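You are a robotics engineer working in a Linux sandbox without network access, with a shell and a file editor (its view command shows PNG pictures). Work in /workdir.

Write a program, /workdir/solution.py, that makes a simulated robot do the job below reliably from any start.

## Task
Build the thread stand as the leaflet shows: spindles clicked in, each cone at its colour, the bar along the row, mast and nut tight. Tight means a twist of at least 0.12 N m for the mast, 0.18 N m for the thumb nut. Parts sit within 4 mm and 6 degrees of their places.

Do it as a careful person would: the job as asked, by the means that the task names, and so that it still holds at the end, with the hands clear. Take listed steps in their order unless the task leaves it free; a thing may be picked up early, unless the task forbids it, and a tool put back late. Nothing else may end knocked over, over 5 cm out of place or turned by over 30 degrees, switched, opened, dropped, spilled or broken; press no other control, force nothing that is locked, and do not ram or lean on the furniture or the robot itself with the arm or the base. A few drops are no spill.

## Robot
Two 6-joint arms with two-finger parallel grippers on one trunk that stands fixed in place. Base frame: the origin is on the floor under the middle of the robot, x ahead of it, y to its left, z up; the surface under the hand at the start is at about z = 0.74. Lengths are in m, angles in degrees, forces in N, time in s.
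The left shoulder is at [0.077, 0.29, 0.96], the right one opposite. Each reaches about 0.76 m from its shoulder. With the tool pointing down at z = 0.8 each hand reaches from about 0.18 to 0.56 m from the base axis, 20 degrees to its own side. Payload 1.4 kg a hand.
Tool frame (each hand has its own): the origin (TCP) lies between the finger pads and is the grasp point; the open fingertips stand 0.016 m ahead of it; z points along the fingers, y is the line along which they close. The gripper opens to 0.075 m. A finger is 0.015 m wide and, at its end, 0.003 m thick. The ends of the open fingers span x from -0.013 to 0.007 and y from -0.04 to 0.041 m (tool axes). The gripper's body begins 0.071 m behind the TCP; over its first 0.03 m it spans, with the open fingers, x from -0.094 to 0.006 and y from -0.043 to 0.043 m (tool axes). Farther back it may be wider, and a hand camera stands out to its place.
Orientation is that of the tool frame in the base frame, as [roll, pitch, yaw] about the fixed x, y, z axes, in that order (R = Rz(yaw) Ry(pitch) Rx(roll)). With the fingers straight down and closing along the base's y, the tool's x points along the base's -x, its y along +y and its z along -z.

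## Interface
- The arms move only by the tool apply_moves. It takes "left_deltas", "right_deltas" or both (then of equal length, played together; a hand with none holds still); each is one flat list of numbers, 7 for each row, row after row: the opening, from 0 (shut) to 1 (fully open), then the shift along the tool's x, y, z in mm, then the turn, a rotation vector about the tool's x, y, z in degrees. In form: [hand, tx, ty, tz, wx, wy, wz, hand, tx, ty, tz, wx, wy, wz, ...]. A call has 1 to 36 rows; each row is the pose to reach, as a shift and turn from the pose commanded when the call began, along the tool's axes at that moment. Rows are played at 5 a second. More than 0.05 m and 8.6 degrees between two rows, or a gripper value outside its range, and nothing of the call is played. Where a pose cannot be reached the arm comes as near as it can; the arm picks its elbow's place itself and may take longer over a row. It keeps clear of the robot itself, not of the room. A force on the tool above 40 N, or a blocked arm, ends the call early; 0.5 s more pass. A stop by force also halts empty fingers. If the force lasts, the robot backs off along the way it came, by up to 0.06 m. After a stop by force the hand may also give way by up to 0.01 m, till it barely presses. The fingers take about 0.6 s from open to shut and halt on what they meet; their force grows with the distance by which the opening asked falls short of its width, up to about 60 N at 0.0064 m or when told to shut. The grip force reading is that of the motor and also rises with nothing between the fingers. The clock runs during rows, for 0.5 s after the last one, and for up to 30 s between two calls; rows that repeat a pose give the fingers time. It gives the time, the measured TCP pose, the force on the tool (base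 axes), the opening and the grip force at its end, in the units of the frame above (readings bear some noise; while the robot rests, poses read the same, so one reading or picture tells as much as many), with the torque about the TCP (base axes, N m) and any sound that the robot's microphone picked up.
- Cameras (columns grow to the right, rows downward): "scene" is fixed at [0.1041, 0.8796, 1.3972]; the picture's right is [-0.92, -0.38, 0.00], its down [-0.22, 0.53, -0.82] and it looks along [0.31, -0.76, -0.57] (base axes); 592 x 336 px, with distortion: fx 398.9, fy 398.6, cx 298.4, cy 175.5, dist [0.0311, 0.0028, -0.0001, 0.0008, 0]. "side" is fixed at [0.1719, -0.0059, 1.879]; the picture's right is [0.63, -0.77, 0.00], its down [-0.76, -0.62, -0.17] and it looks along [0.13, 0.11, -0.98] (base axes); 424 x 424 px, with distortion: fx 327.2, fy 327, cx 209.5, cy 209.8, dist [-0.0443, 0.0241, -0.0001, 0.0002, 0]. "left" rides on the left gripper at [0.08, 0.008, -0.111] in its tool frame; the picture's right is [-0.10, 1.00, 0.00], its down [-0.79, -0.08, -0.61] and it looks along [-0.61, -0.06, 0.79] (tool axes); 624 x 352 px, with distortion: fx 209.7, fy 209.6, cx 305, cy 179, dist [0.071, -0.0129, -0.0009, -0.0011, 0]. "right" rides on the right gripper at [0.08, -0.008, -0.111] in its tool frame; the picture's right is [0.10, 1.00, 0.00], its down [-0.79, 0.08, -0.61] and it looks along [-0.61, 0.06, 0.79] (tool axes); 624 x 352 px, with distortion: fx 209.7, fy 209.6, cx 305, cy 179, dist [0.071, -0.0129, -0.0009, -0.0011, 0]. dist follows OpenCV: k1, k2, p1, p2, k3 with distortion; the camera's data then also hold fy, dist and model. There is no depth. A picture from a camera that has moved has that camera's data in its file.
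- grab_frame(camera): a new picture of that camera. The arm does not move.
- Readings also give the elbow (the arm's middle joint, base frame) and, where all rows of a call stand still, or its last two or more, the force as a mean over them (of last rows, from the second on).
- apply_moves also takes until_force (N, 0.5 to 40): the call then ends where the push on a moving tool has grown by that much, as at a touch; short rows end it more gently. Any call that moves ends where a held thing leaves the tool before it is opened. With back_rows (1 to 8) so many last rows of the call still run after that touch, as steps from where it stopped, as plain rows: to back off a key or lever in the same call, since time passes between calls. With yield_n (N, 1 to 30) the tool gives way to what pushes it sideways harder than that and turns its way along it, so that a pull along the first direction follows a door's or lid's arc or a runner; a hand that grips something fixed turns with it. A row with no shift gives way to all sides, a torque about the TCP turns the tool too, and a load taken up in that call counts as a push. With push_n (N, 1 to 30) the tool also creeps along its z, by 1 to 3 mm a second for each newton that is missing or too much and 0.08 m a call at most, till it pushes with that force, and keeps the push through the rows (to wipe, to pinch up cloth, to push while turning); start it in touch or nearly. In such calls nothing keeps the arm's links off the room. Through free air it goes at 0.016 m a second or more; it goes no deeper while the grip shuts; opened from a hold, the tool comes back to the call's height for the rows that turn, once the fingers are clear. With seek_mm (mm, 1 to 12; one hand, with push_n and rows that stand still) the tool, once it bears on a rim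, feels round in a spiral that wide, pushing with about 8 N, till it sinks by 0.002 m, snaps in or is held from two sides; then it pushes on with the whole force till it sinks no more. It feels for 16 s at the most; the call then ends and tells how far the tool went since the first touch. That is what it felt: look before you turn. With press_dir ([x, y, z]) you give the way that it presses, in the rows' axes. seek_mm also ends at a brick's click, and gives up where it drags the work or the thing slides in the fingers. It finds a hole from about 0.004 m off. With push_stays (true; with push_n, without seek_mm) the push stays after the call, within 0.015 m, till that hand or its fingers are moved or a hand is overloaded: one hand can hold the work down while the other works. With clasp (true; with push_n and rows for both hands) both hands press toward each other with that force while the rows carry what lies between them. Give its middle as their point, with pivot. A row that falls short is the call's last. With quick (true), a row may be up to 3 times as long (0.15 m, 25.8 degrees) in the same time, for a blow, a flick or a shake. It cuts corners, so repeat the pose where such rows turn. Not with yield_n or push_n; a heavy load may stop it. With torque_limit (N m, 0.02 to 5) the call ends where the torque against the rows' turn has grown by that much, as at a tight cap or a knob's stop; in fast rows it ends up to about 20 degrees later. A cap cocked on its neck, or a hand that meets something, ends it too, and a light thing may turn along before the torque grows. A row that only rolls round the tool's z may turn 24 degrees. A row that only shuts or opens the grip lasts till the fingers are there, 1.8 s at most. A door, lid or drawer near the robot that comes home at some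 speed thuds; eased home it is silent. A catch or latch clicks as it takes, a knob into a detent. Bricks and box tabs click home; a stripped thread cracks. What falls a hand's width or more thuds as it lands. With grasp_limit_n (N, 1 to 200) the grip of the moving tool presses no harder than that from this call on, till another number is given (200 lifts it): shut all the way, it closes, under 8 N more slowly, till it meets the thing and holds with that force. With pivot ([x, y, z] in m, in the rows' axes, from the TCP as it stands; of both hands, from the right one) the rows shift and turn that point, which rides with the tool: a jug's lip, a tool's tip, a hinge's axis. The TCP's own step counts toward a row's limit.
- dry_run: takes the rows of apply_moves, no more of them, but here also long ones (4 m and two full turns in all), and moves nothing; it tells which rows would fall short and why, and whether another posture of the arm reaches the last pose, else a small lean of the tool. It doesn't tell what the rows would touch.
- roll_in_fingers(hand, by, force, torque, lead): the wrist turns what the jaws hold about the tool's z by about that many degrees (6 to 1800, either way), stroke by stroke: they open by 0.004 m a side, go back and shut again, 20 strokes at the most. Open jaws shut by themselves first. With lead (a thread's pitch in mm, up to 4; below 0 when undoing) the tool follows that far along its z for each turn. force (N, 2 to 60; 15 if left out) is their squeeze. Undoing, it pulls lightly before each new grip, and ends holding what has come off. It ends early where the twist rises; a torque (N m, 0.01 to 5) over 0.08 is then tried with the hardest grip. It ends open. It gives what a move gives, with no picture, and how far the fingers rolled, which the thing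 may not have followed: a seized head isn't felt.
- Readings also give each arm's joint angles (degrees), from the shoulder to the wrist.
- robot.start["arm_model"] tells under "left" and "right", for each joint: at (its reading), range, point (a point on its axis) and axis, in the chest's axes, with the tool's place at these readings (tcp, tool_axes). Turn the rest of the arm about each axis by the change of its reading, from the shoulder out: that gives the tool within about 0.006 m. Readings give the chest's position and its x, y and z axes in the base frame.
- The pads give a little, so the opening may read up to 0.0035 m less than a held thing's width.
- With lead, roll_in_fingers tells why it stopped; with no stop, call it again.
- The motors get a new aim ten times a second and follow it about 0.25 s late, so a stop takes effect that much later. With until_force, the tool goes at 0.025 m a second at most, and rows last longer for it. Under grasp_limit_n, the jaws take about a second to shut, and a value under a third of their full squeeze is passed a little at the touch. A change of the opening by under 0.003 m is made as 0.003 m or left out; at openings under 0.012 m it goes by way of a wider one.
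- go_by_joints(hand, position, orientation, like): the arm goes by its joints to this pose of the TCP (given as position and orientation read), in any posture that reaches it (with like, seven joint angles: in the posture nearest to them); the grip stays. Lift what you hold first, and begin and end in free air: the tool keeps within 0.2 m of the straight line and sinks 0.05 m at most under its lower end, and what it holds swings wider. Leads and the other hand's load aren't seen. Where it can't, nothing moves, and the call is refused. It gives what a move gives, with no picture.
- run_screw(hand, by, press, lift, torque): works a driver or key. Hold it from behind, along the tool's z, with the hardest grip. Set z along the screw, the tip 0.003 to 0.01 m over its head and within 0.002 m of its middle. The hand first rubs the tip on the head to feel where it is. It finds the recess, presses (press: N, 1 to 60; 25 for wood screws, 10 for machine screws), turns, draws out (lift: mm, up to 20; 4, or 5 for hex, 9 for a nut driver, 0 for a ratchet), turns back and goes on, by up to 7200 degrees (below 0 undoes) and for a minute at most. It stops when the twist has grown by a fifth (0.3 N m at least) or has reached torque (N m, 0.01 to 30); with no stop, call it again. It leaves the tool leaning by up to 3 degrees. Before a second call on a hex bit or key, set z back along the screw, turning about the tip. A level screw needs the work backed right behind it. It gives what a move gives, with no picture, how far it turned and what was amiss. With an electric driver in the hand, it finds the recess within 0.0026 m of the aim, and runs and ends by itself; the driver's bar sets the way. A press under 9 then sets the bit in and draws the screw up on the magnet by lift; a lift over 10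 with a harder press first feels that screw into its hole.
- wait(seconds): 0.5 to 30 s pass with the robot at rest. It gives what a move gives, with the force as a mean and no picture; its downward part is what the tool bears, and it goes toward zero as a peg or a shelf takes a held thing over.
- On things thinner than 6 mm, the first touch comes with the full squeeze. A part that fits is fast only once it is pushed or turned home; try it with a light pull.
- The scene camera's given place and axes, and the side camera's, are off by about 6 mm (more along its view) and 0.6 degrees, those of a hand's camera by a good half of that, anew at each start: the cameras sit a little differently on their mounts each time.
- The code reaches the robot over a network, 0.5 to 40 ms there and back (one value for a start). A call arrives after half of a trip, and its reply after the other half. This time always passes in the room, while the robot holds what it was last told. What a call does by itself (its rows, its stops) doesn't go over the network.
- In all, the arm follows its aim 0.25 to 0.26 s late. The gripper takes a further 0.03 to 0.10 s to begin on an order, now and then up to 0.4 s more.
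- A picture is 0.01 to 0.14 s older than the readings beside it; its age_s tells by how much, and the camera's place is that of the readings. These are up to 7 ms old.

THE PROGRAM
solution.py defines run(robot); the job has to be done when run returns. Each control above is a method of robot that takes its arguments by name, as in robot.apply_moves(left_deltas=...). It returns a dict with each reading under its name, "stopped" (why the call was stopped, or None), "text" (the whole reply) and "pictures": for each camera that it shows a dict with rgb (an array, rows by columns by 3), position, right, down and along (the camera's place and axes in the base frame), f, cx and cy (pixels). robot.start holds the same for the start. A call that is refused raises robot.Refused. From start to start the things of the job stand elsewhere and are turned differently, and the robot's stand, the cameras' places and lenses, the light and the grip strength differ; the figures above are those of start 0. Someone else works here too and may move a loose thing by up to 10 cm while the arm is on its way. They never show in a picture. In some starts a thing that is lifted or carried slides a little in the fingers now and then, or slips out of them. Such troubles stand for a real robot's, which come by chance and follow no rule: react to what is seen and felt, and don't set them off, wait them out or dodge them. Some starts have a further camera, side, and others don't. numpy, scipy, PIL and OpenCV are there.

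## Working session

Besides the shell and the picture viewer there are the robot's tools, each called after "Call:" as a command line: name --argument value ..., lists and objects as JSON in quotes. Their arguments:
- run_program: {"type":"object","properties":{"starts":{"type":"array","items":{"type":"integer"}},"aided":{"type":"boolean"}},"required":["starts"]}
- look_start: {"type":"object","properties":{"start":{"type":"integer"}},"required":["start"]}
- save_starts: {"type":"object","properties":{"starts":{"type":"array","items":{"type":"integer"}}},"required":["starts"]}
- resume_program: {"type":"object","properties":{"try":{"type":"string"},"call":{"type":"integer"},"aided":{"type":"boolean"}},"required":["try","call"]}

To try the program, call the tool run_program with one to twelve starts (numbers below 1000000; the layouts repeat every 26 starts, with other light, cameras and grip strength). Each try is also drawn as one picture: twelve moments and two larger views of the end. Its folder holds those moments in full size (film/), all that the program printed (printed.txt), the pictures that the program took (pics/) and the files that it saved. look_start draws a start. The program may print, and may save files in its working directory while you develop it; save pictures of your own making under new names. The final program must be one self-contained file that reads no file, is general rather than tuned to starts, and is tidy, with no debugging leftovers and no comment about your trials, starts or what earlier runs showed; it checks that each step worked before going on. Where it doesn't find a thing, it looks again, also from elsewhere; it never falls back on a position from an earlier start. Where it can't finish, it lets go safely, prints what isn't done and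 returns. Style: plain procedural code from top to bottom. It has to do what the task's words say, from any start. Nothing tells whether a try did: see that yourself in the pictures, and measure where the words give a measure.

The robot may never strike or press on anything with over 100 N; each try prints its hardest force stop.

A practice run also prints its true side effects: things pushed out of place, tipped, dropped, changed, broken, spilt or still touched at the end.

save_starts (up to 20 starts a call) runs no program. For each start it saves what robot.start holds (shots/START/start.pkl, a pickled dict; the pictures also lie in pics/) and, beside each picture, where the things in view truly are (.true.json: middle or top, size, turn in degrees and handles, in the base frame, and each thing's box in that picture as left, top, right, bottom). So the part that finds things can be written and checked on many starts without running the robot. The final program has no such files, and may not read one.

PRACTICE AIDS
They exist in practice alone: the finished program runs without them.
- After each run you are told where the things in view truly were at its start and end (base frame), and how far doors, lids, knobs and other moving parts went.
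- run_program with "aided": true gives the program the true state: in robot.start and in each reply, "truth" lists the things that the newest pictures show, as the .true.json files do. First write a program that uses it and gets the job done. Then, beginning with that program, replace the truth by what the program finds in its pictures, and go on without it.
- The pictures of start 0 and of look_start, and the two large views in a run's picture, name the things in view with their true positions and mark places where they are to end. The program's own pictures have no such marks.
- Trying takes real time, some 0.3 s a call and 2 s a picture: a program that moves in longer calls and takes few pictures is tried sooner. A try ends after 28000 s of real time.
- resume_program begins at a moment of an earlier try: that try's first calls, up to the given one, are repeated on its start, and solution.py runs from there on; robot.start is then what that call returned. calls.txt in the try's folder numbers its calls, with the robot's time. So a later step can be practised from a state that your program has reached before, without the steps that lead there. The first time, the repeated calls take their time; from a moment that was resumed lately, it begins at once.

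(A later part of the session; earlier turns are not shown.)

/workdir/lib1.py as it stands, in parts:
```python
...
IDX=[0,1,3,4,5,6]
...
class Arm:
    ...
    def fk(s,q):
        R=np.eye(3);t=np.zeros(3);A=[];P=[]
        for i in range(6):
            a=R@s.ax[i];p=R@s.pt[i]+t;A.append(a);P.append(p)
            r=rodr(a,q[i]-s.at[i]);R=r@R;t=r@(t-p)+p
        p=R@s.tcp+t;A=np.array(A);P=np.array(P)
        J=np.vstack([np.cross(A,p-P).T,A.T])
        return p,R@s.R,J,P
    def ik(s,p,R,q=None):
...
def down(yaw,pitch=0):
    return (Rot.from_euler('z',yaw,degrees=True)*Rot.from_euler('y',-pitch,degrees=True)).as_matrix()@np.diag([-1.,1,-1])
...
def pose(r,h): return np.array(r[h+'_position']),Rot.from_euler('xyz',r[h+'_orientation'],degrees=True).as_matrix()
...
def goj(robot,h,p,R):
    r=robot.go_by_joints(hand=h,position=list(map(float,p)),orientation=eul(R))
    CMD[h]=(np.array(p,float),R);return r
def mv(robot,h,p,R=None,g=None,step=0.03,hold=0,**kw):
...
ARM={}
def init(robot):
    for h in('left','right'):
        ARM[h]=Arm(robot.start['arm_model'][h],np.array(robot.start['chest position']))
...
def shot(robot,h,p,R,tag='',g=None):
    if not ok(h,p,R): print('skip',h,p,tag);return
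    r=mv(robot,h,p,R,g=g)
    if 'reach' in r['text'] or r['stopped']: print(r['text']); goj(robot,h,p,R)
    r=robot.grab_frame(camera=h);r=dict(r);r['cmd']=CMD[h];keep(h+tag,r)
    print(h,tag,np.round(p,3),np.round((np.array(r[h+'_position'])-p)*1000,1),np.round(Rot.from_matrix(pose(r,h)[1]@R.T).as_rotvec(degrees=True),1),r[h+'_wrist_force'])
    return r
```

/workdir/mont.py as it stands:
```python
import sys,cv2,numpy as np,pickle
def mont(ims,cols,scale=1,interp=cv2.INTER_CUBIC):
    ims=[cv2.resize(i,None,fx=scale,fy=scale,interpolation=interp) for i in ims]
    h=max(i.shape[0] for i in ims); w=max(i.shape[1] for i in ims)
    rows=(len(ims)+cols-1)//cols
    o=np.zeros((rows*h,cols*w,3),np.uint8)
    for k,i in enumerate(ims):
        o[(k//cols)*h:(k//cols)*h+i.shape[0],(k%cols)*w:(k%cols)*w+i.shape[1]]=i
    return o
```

Call:
run_program --starts '[0]' --aided true

```text
start 0: the program crashed; ended at 3 s after 4 calls; force stops 0; side effects: none; picture: runs/004_start0/film.png
truly, at the start (base frame, m): thread stand base middle [0.384, 0.077, 0.755], turned -89.0 degrees; cone dish middle [0.319, -0.189, 0.747], turned -45.0 degrees; cone adapter middle [0.617, 0.405, 0.761], turned -10.0 degrees; yellow thread cone middle [0.514, 0.336, 0.796], turned -94.0 degrees; cone dish middle [0.327, -0.311, 0.747], turned 8.0 degrees; cone adapter middle [0.575, 0.149, 0.761], turned -63.0 degrees; orange thread cone middle [0.363, 0.384, 0.796], turned -158.0 degrees; cone dish middle [0.563, -0.374, 0.747], turned -29.0 degrees; cone adapter middle [0.506, 0.075, 0.761], turned -171.0 degrees; teal thread cone middle [0.464, 0.522, 0.796], turned 143.0 degrees; cone dish middle [0.461, -0.219, 0.747], turned 4.0 degrees; cone adapter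 middle [0.517, 0.245, 0.761], turned -70.0 degrees; purple thread cone middle [0.317, 0.474, 0.796], turned -9.0 degrees; thread guide bar middle [0.269, 0.115, 0.758], turned -87.0 degrees; spindle middle [0.565, -0.007, 0.799], turned -80.0 degrees; spindle middle [0.572, -0.051, 0.799], turned -80.0 degrees
truly, at the end (base frame, m): thread stand base middle [0.384, 0.077, 0.755], turned -89.0 degrees; cone dish middle [0.319, -0.189, 0.747], turned -45.0 degrees; cone adapter middle [0.617, 0.405, 0.761], turned -10.0 degrees; yellow thread cone middle [0.514, 0.336, 0.796], turned -94.0 degrees; cone dish middle [0.327, -0.311, 0.747], turned 8.0 degrees; cone adapter middle [0.575, 0.149, 0.761], turned -63.0 degrees; orange thread cone middle [0.363, 0.384, 0.796], turned -158.0 degrees; cone dish middle [0.563, -0.374, 0.747], turned -29.0 degrees; cone adapter middle [0.506, 0.075, 0.761], turned -171.0 degrees; teal thread cone middle [0.464, 0.522, 0.796], turned 143.0 degrees; cone dish middle [0.461, -0.219, 0.747], turned 4.0 degrees; cone adapter middle [0.517, 0.245, 0.761], turned -70.0 degrees; purple thread cone middle [0.317, 0.474, 0.796], turned -9.0 degrees; thread guide bar middle [0.269, 0.115, 0.758], turned -87.0 degrees; spindle middle [0.565, -0.007, 0.799], turned -80.0 degrees; spindle middle [0.572, -0.051, 0.799], turned -80.0 degrees
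Traceback (most recent call last):
  File "solution.py", line 75, in run
    shot(robot,h,p,down(y,pi))
    ~~~~^^^^^^^^^^^^^^^^^^^^^^
  File "solution.py", line 67, in shot
    print(h,tag,np.round(p,3),np.round((np.array(r[h+'_position'])-p)*1000,1),np.round(Rot.from_matrix(pose(r,h)[1]@R.T).as_rotvec(degrees=True),1),r[h+'_wrist_force'])
                                                 ~^^^^^^^^^^^^^^^
KeyError: 'left_position'
```

```bash
cd /workdir; sed -i "s/r=robot.grab_frame(camera=h);r=dict(r);/f=robot.grab_frame(camera=h);r=dict(r);r['pictures']=f['pictures'];r['truth']=f.get('truth');r['ftext']=f['text'];/" lib1.py solution.py
```

```text
(no output)
```

Call:
run_program --starts '[0]' --aided true

```text
start 0: the program ran to its end; ended at 41 s after 54 calls; force stops 0; side effects: none; picture: runs/005_start0/film.png
truly, at the start (base frame, m): thread stand base middle [0.384, 0.077, 0.755], turned -89.0 degrees; cone dish middle [0.319, -0.189, 0.747], turned -45.0 degrees; cone adapter middle [0.617, 0.405, 0.761], turned -10.0 degrees; yellow thread cone middle [0.514, 0.336, 0.796], turned -94.0 degrees; cone dish middle [0.327, -0.311, 0.747], turned 8.0 degrees; cone adapter middle [0.575, 0.149, 0.761], turned -63.0 degrees; orange thread cone middle [0.363, 0.384, 0.796], turned -158.0 degrees; cone dish middle [0.563, -0.374, 0.747], turned -29.0 degrees; cone adapter middle [0.506, 0.075, 0.761], turned -171.0 degrees; teal thread cone middle [0.464, 0.522, 0.796], turned 143.0 degrees; cone dish middle [0.461, -0.219, 0.747], turned 4.0 degrees; cone adapter middle [0.517, 0.245, 0.761], turned -70.0 degrees; purple thread cone middle [0.317, 0.474, 0.796], turned -9.0 degrees; thread guide bar middle [0.269, 0.115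, 0.758], turned -87.0 degrees; spindle middle [0.565, -0.007, 0.799], turned -80.0 degrees; spindle middle [0.572, -0.051, 0.799], turned -80.0 degrees
truly, at the end (base frame, m): thread stand base middle [0.384, 0.077, 0.755], turned -89.0 degrees; cone dish middle [0.319, -0.189, 0.747], turned -45.0 degrees; cone adapter middle [0.617, 0.405, 0.761], turned -10.0 degrees; yellow thread cone middle [0.514, 0.336, 0.796], turned -94.0 degrees; cone dish middle [0.327, -0.311, 0.747], turned 8.0 degrees; cone adapter middle [0.575, 0.149, 0.761], turned -63.0 degrees; orange thread cone middle [0.363, 0.384, 0.796], turned -158.0 degrees; cone dish middle [0.563, -0.374, 0.747], turned -29.0 degrees; cone adapter middle [0.506, 0.075, 0.761], turned -171.0 degrees; teal thread cone middle [0.464, 0.522, 0.796], turned 143.0 degrees; cone dish middle [0.461, -0.219, 0.747], turned 4.0 degrees; cone adapter middle [0.517, 0.245, 0.761], turned -70.0 degrees; purple thread cone middle [0.317, 0.474, 0.796], turned -9.0 degrees; thread guide bar middle [0.269, 0.115, 0.758], turned -87.0 degrees; spindle middle [0.565, -0.007, 0.799], turned -80.0 degrees; spindle middle [0.572, -0.051, 0.799], turned -80.0 degrees
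left  [0.33 0.15 0.95] [-7.2  7.9 -0.3] [ 0.8  0.7 -1. ] [-1.5, 1.4, -0.7]
left  [0.38 0.08 0.92] [10.   2.3  0. ] [-0.6 -3.  -0.5] [-3.3, 1.7, -1.2]
left  [0.36 0.08 0.85] [-8.4  6.7 -5.9] [ 1.3  4.7 -0.3] [3.9, -1.0, -0.4]
left  [0.36 0.12 0.82] [-14.3   0.6  -8.4] [1.3 4.3 1.2] [1.4, -2.0, -0.5]
left  [0.37 0.2  0.8 ] [3.7 2.7 1.7] [ 0.4 -2.4 -1.2] [-2.8, 0.4, 0.7]
left  [0.38 0.1  0.86] [-1.6  5.2 -7.9] [1.5 1.5 1.8] [2.3, -1.6, -0.1]
left  [0.26 0.12 0.83] [ 6.6  1.3 -6. ] [ 0.3 -0.1 -1.7] [1.5, -0.7, -0.3]
left  [0.26 0.12 0.87] [ -0.2   1.8 -11.8] [0.7 0.4 2.5] [0.8, 0.3, -1.0]
left  [0.36 0.15 0.92] [5.8 0.7 4.7] [-0.7 -3.  -1.7] [-2.0, 1.9, -0.8]
left  [0.47 0.2  0.83] [-11.1  -3.3   5.7] [-0.6  1.7  0.4] [-2.9, 0.7, 0.1]
left  [0.49 0.24 0.88] [ 5.1 -4.9  2.7] [-0.4 -2.1  0.5] [-2.2, 1.2, 0.0]
left  [0.4  0.3  0.95] [10.4 -0.7 -4.6] [ 0.8 -0.8  0.6] [1.7, -0.6, 0.7]
left  [0.4  0.45 0.93] [-6.7 -2.8  2.4] [0.5 0.7 0.5] [-2.4, -1.0, -0.3]
left  [0.3  0.45 0.97] [11.8  4.2 -5.8] [ 1.  -0.9  0.5] [1.5, 0.6, 0.7]
right  [ 0.33 -0.25  0.95] [-10.2  -4.1   0.8] [-0.4  1.1  1.7] [-2.4, -1.0, -1.3]
right  [ 0.32 -0.2   0.8 ] [-0.9 -5.   9.5] [-0.4  0.7  0.7] [1.2, 0.0, 1.5]
right  [ 0.43 -0.33  0.78] [5.8 1.5 4.6] [-0.5 -2.6 -1.2] [-1.8, 0.1, 0.2]
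right  [ 0.43 -0.25  0.8 ] [-11.1  -3.6  -8.2] [-1.   3.8 -1.5] [2.6, 0.1, 0.3]
right  [ 0.45 -0.15  0.9 ] [ 4.1  3.8 -7.4] [ 1.  -1.   1.3] [0.0, 0.1, -0.2]
right  [ 0.52 -0.12  0.86] [-4.9 -3.3  8.9] [-0.2  1.3  0.7] [0.3, -0.5, 0.9]
right  [ 0.52 -0.17  0.95] [  4.6   5.7 -11.3] [0.2 0.1 0.9] [0.2, 0.5, -1.2]
right  [ 0.53 -0.17  1.02] [ 7.6  5.2 -1. ] [ 0.7 -1.8  0.5] [-1.0, 0.0, -0.3]
right  [ 0.5  -0.05  0.9 ] [-1.5 -2.8  9.9] [ 0.2  0.2 -1. ] [0.3, -0.3, 0.2]
right  [0.38 0.   0.9 ] [4.  4.5 6.5] [ 2.3 -2.   1.3] [-3.6, -2.0, 0.2]
right  [0.38 0.03 0.83] [-0.5 -0.9 10.5] [ 0.8  1.  -0.8] [1.1, 0.0, 1.8]
right  [ 0.33 -0.25  0.95] [  2.   -1.8 -12.9] [-0.8  0.8 -1. ] [-0.1, 0.0, -2.0]
```

```bash
cd /workdir; R=$(ls -d runs/*|tail -1); cat $R/printed.txt | cut -c1-300; python3 -c "
from mont import *
L=pickle.load(open('$R/log.pkl','rb'))
print(L[0][1]['ftext'])
for h in ('left','right'):
  ims=[r['pictures'][h]['rgb'][::-1,::-1,::-1].copy() for t,r in L if h in r['pictures']]
  cv2.imwrite(f'v/{h}.png',mont(ims,3))
"
```

```text
left  [0.33 0.15 0.95] [-7.2  7.9 -0.3] [ 0.8  0.7 -1. ] [-1.5, 1.4, -0.7]
left  [0.38 0.08 0.92] [10.   2.3  0. ] [-0.6 -3.  -0.5] [-3.3, 1.7, -1.2]
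left  [0.36 0.08 0.85] [-8.4  6.7 -5.9] [ 1.3  4.7 -0.3] [3.9, -1.0, -0.4]
left  [0.36 0.12 0.82] [-14.3   0.6  -8.4] [1.3 4.3 1.2] [1.4, -2.0, -0.5]
left  [0.37 0.2  0.8 ] [3.7 2.7 1.7] [ 0.4 -2.4 -1.2] [-2.8, 0.4, 0.7]
left  [0.38 0.1  0.86] [-1.6  5.2 -7.9] [1.5 1.5 1.8] [2.3, -1.6, -0.1]
left  [0.26 0.12 0.83] [ 6.6  1.3 -6. ] [ 0.3 -0.1 -1.7] [1.5, -0.7, -0.3]
left  [0.26 0.12 0.87] [ -0.2   1.8 -11.8] [0.7 0.4 2.5] [0.8, 0.3, -1.0]
left  [0.36 0.15 0.92] [5.8 0.7 4.7] [-0.7 -3.  -1.7] [-2.0, 1.9, -0.8]
left  [0.47 0.2  0.83] [-11.1  -3.3   5.7] [-0.6  1.7  0.4] [-2.9, 0.7, 0.1]
left  [0.49 0.24 0.88] [ 5.1 -4.9  2.7] [-0.4 -2.1  0.5] [-2.2, 1.2, 0.0]
left  [0.4  0.3  0.95] [10.4 -0.7 -4.6] [ 0.8 -0.8  0.6] [1.7, -0.6, 0.7]
left  [0.4  0.45 0.93] [-6.7 -2.8  2.4] [0.5 0.7 0.5] [-2.4, -1.0, -0.3]
left  [0.3  0.45 0.97] [11.8  4.2 -5.8] [ 1.  -0.9  0.5] [1.5, 0.6, 0.7]
right  [ 0.33 -0.25  0.95] [-10.2  -4.1   0.8] [-0.4  1.1  1.7] [-2.4, -1.0, -1.3]
right  [ 0.32 -0.2   0.8 ] [-0.9 -5.   9.5] [-0.4  0.7  0.7] [1.2, 0.0, 1.5]
right  [ 0.43 -0.33  0.78] [5.8 1.5 4.6] [-0.5 -2.6 -1.2] [-1.8, 0.1, 0.2]
right  [ 0.43 -0.25  0.8 ] [-11.1  -3.6  -8.2] [-1.   3.8 -1.5] [2.6, 0.1, 0.3]
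right  [ 0.45 -0.15  0.9 ] [ 4.1  3.8 -7.4] [ 1.  -1.   1.3] [0.0, 0.1, -0.2]
right  [ 0.52 -0.12  0.86] [-4.9 -3.3  8.9] [-0.2  1.3  0.7] [0.3, -0.5, 0.9]
right  [ 0.52 -0.17  0.95] [  4.6   5.7 -11.3] [0.2 0.1 0.9] [0.2, 0.5, -1.2]
right  [ 0.53 -0.17  1.02] [ 7.6  5.2 -1. ] [ 0.7 -1.8  0.5] [-1.0, 0.0, -0.3]
right  [ 0.5  -0.05  0.9 ] [-1.5 -2.8  9.9] [ 0.2  0.2 -1. ] [0.3, -0.3, 0.2]
right  [0.38 0.   0.9 ] [4.  4.5 6.5] [ 2.3 -2.   1.3] [-3.6, -2.0, 0.2]
right  [0.38 0.03 0.83] [-0.5 -0.9 10.5] [ 0.8  1.  -0.8] [1.1, 0.0, 1.8]
right  [ 0.33 -0.25  0.95] [  2.   -1.8 -12.9] [-0.8  0.8 -1. ] [-0.1, 0.0, -2.0]
taken
```

View /workdir/v/left.png

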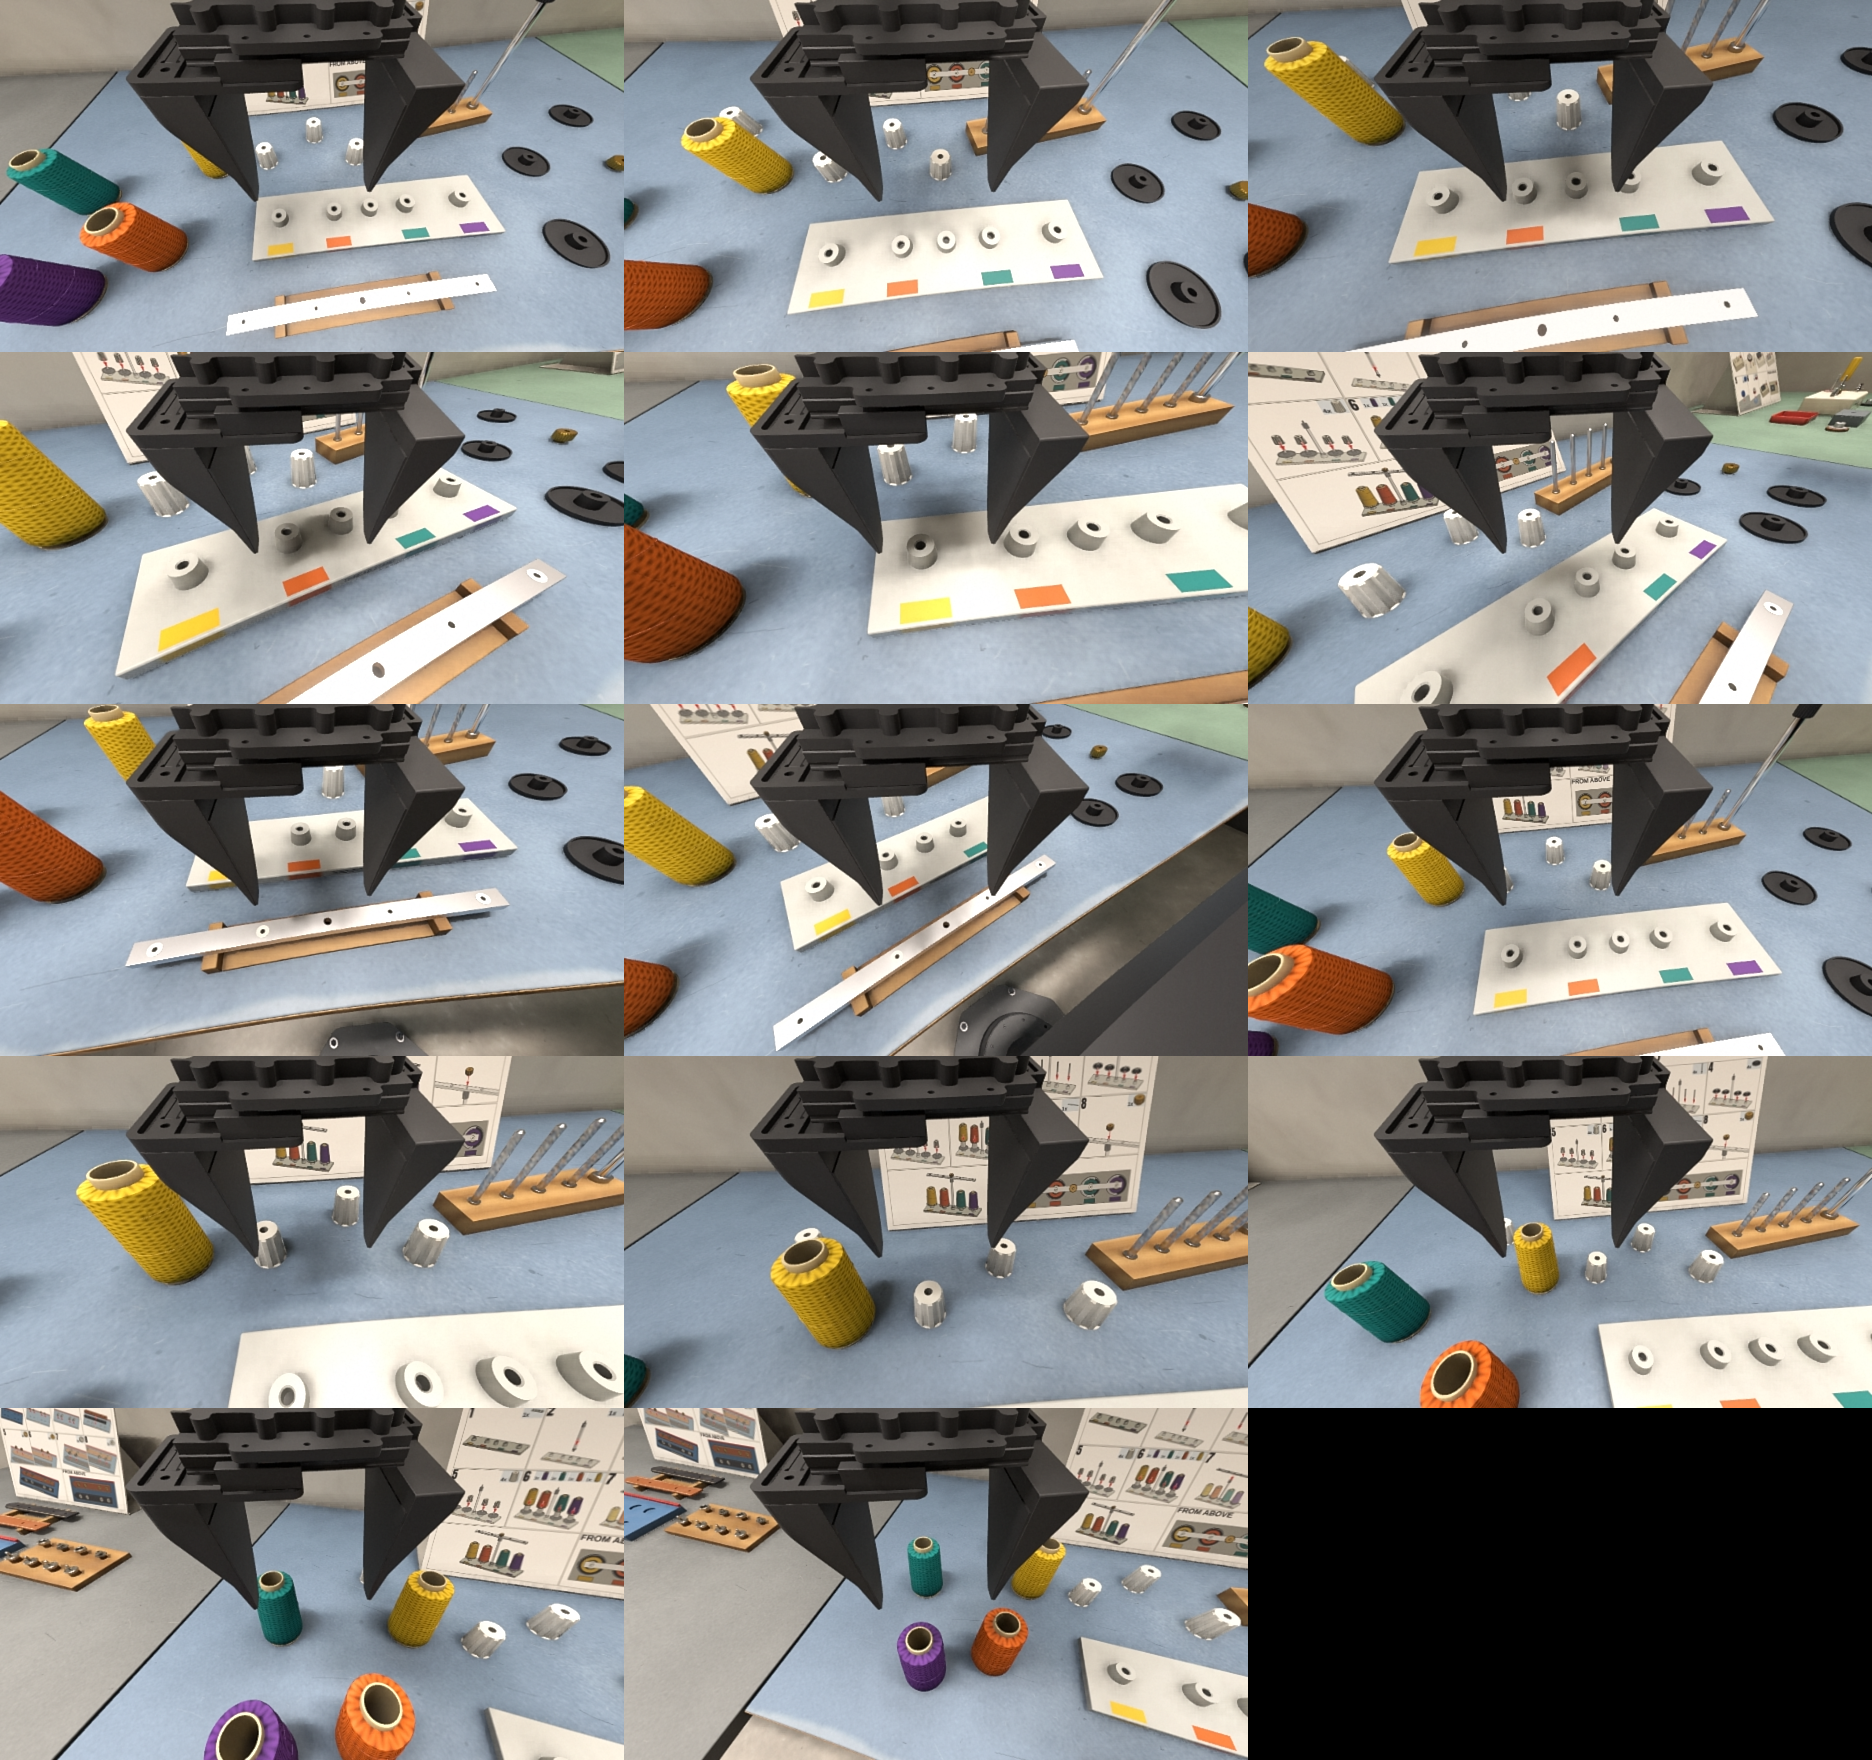

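View /workdir/v/right.png

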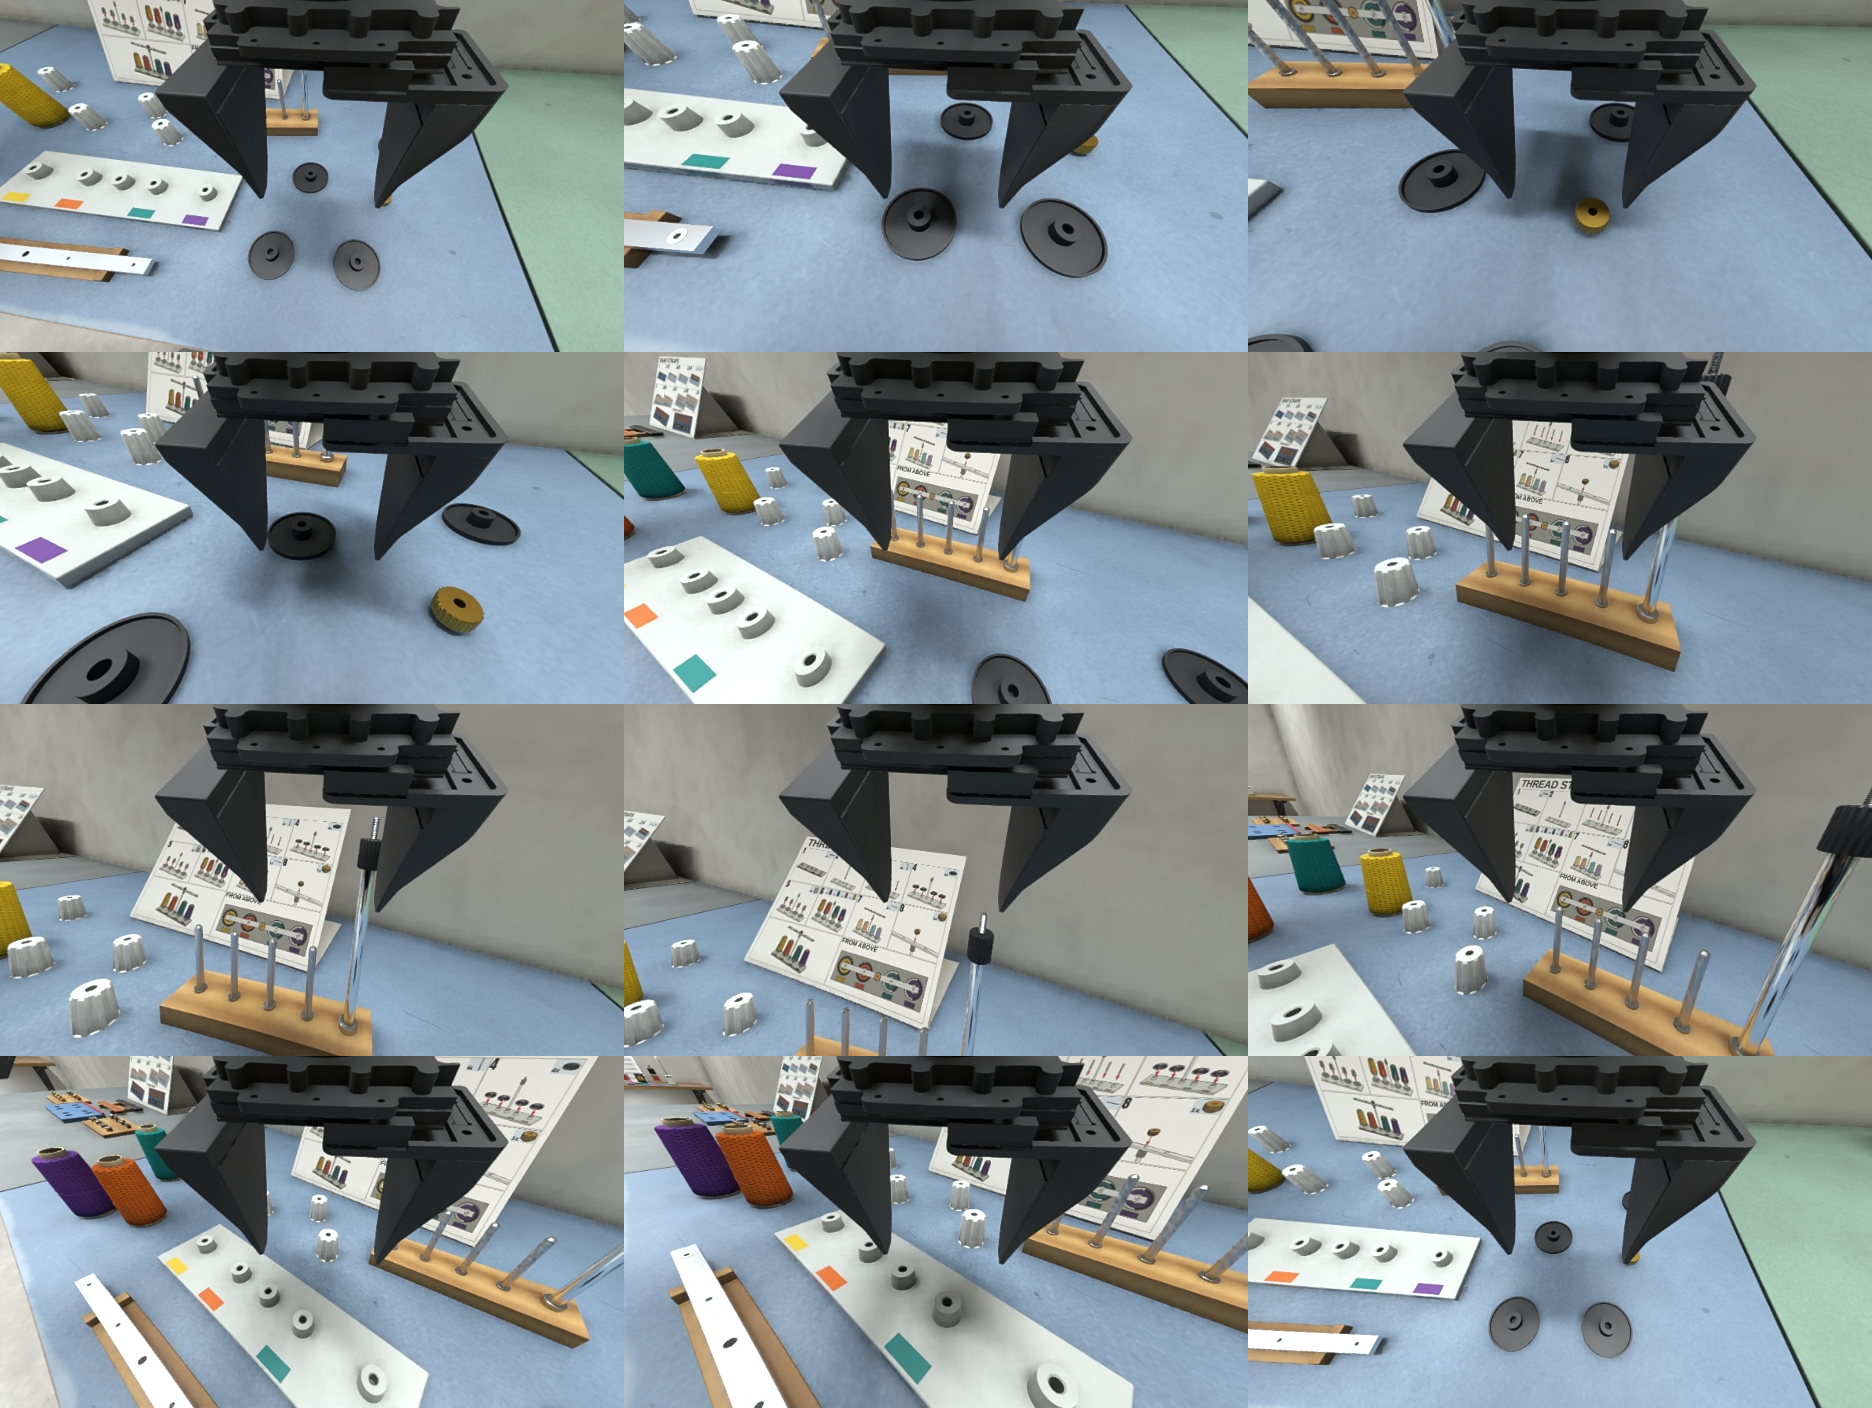

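```bash
cd /workdir; cat >> lib1.py <<'E'
QC={}
def qread(r,h):
    q=np.radians(r[h+'_joint angles'])[IDX]
    p,R=pose(r,h)
    for _ in range(2):
        p0,R0,J,_=ARM[h].fk(q)
        q0=np.radians(r[h+'_joint angles'])[IDX]
        A=np.vstack([J[:3]/5e-5,J[3:]/5e-4,np.eye(6)/5e-4])
        b=np.r_[(p-p0)/5e-5,Rot.from_matrix(R@R0.T).as_rotvec()/5e-4,(q0-q)/5e-4]
        q=q+np.linalg.lstsq(A,b,rcond=None)[0]
    return q
def mq(robot,h,q,**kw):
    p,R,_,_=ARM[h].fk(q);QC[h]=q.copy()
    return mv(robot,h,p,R,**kw)
E
cat lib1.py > solution.py; cat >> solution.py <<'E'
def run(robot):
    init(robot)
    h='right'
    p=np.array([0.40,-0.25,0.92]);R=down(10,20)
    goj(robot,h,p,R)
    q0=ARM[h].ik(p,R)[0]
    D=[]
    t=time.time()
    for j in range(6):
        for a in [4,4.2,4.4,4.6,4,3,2,1.5,1,0.5,0,-0.2,-0.4,-0.6,-4,-4.3,4,0]:
            q=q0.copy();q[j]+=np.radians(a)
            r=mq(robot,h,q)
            qm=qread(r,h)
            r2=robot.wait(seconds=0.5) if a in(4,-4) else r
            print(j,a,np.round(np.degrees(qm-q0),2),np.round(np.degrees(qread(r2,h)-qm)[j],2),r[h+'_wrist_force'],r[h+'_moment'])
            D.append((q,qm,r[h+'_wrist_force'],r[h+'_moment']))
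    print(time.time()-t)
    pickle.dump(D,open('fr.pkl','wb'))
E
```

```text
(no output)
```

Call:
run_program --starts '[0]'

```text
start 0: the program ran to its end; ended at 105 s after 133 calls; force stops 0; side effects: none; picture: runs/006_start0/film.png
truly, at the start (base frame, m): thread stand base middle [0.384, 0.077, 0.755], turned -89.0 degrees; cone dish middle [0.319, -0.189, 0.747], turned -45.0 degrees; cone adapter middle [0.617, 0.405, 0.761], turned -10.0 degrees; yellow thread cone middle [0.514, 0.336, 0.796], turned -94.0 degrees; cone dish middle [0.327, -0.311, 0.747], turned 8.0 degrees; cone adapter middle [0.575, 0.149, 0.761], turned -63.0 degrees; orange thread cone middle [0.363, 0.384, 0.796], turned -158.0 degrees; cone dish middle [0.563, -0.374, 0.747], turned -29.0 degrees; cone adapter middle [0.506, 0.075, 0.761], turned -171.0 degrees; teal thread cone middle [0.464, 0.522, 0.796], turned 143.0 degrees; cone dish middle [0.461, -0.219, 0.747], turned 4.0 degrees; cone adapter middle [0.517, 0.245, 0.761], turned -70.0 degrees; purple thread cone middle [0.317, 0.474, 0.796], turned -9.0 degrees; thread guide bar middle [0.269, 0.115, 0.758], turned -87.0 degrees; spindle middle [0.565, -0.007, 0.799], turned -80.0 degrees; spindle middle [0.572, -0.051, 0.799], turned -80.0 degrees
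truly, at the end (base frame, m): thread stand base middle [0.384, 0.077, 0.755], turned -89.0 degrees; cone dish middle [0.319, -0.189, 0.747], turned -45.0 degrees; cone adapter middle [0.617, 0.405, 0.761], turned -10.0 degrees; yellow thread cone middle [0.514, 0.336, 0.796], turned -94.0 degrees; cone dish middle [0.327, -0.311, 0.747], turned 8.0 degrees; cone adapter middle [0.575, 0.149, 0.761], turned -63.0 degrees; orange thread cone middle [0.363, 0.384, 0.796], turned -158.0 degrees; cone dish middle [0.563, -0.374, 0.747], turned -29.0 degrees; cone adapter middle [0.506, 0.075, 0.761], turned -171.0 degrees; teal thread cone middle [0.464, 0.522, 0.796], turned 143.0 degrees; cone dish middle [0.461, -0.219, 0.747], turned 4.0 degrees; cone adapter middle [0.517, 0.245, 0.761], turned -70.0 degrees; purple thread cone middle [0.317, 0.474, 0.796], turned -9.0 degrees; thread guide bar middle [0.269, 0.115, 0.758], turned -87.0 degrees; spindle middle [0.565, -0.007, 0.799], turned -80.0 degrees; spindle middle [0.572, -0.051, 0.799], turned -80.0 degrees
-0.03, 0.07, 0.03]
4 2 [ 0.    0.83  0.34  1.05  2.91 -0.49] 0.0 [0.1, -0.6, -0.5] [-0.02, 0.06, 0.0]
4 1.5 [-0.02  0.86  0.27  1.09  2.31 -0.5 ] 0.0 [1.0, -0.5, -0.4] [-0.04, 0.04, 0.03]
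4 1 [ 0.1   0.85  0.24  1.1   2.21 -0.49] 0.0 [0.9, 0.0, -0.6] [-0.07, 0.02, 0.0]
4 0.5 [ 0.06  0.84  0.26  1.07  1.59 -0.5 ] 0.0 [0.7, -0.1, 0.0] [-0.04, 0.03, 0.0]
4 0 [ 0.02  0.81  0.29  1.05  1.   -0.53] 0.0 [0.1, -0.7, 0.3] [-0.04, 0.03, 0.02]
4 -0.2 [ 0.12  0.83  0.28  1.04  0.9  -0.48] 0.0 [1.2, -0.2, -0.5] [-0.01, 0.04, 0.0]
4 -0.4 [-0.01  0.83  0.29  1.04  0.31 -0.5 ] 0.0 [-0.1, -0.2, -0.6] [-0.03, 0.04, -0.01]
4 -0.6 [-0.01  0.82  0.3   1.01  0.21 -0.5 ] 0.0 [1.5, 0.7, -0.3] [-0.03, 0.04, -0.03]
4 -4 [-0.03  0.82  0.27  1.07 -2.69 -0.51] -0.51 [0.4, 0.1, -0.3] [-0.04, 0.05, 0.04]
4 -4.3 [ 0.19  0.78  0.28  1.05 -3.19 -0.5 ] 0.0 [1.4, -0.4, -0.2] [-0.05, 0.02, 0.02]
4 4 [ 0.08  0.78  0.29  1.01  2.39 -0.5 ] 0.83 [0.9, -0.3, 0.1] [0.03, 0.07, 0.04]
4 0 [ 0.03  0.76  0.29  1.    1.3  -0.53] 0.0 [0.5, 0.5, 0.3] [-0.07, 0.03, 0.01]
5 4 [0.13 0.76 0.27 1.02 0.92 2.74] 0.64 [0.3, 0.3, -0.3] [-0.07, 0.01, -0.01]
5 4.2 [0.18 0.73 0.27 1.   0.91 3.5 ] 0.0 [0.1, -0.3, -0.3] [-0.03, 0.02, 0.02]
5 4.4 [0.19 0.73 0.27 1.   0.92 3.6 ] 0.0 [0.2, 0.1, -0.4] [-0.05, 0.0, 0.0]
5 4.6 [0.18 0.75 0.26 0.98 0.92 4.18] 0.0 [0.1, 0.2, 0.8] [-0.04, -0.01, -0.02]
5 4 [0.01 0.75 0.24 0.97 0.7  4.1 ] 0.01 [-0.1, 0.2, -0.8] [-0.04, 0.01, 0.0]
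5 3 [0.05 0.75 0.23 0.98 0.67 4.02] 0.0 [1.5, 0.6, -0.2] [0.01, 0.01, -0.02]
5 2 [0.12 0.73 0.22 0.99 0.68 3.13] 0.0 [1.1, -0.1, -0.4] [-0.02, 0.05, -0.05]
5 1.5 [0.08 0.7  0.22 0.98 0.68 2.43] 0.0 [1.2, 0.3, -0.1] [-0.03, 0.04, -0.01]
5 1 [-0.09  0.72  0.24  0.96  0.56  1.71] 0.0 [0.9, 0.1, -0.8] [-0.02, 0.03, -0.02]
5 0.5 [0.08 0.71 0.23 0.97 0.63 1.21] 0.0 [0.3, 0.8, -0.3] [-0.02, 0.03, 0.01]
5 0 [0.07 0.71 0.23 0.97 0.62 1.1 ] 0.0 [1.2, 0.2, 0.8] [0.02, 0.02, -0.02]
5 -0.2 [0.06 0.71 0.23 0.97 0.62 0.51] 0.0 [1.5, 0.4, -0.6] [-0.04, 0.05, -0.05]
5 -0.4 [0.03 0.74 0.21 0.94 0.59 0.41] 0.0 [0.7, 0.1, 0.0] [-0.02, 0.02, -0.02]
5 -0.6 [0.03 0.72 0.23 0.92 0.59 0.41] 0.0 [1.2, 0.3, -0.7] [0.0, 0.04, -0.05]
5 -4 [ 0.05  0.71  0.22  0.99  0.6  -2.6 ] -0.47 [-0.4, 0.6, -0.4] [-0.02, 0.04, -0.02]
5 -4.3 [ 0.09  0.69  0.22  0.95  0.63 -3.07] 0.0 [-0.4, 0.5, 0.5] [-0.04, 0.01, -0.02]
5 4 [-0.06  0.66  0.25  0.87  0.58  2.16] 0.86 [0.4, 0.0, -0.1] [-0.05, 0.05, 0.01]
5 0 [0.09 0.63 0.28 0.9  0.58 1.21] 0.0 [0.2, 0.4, -0.7] [-0.05, 0.03, -0.03]
69.8787751197815
```

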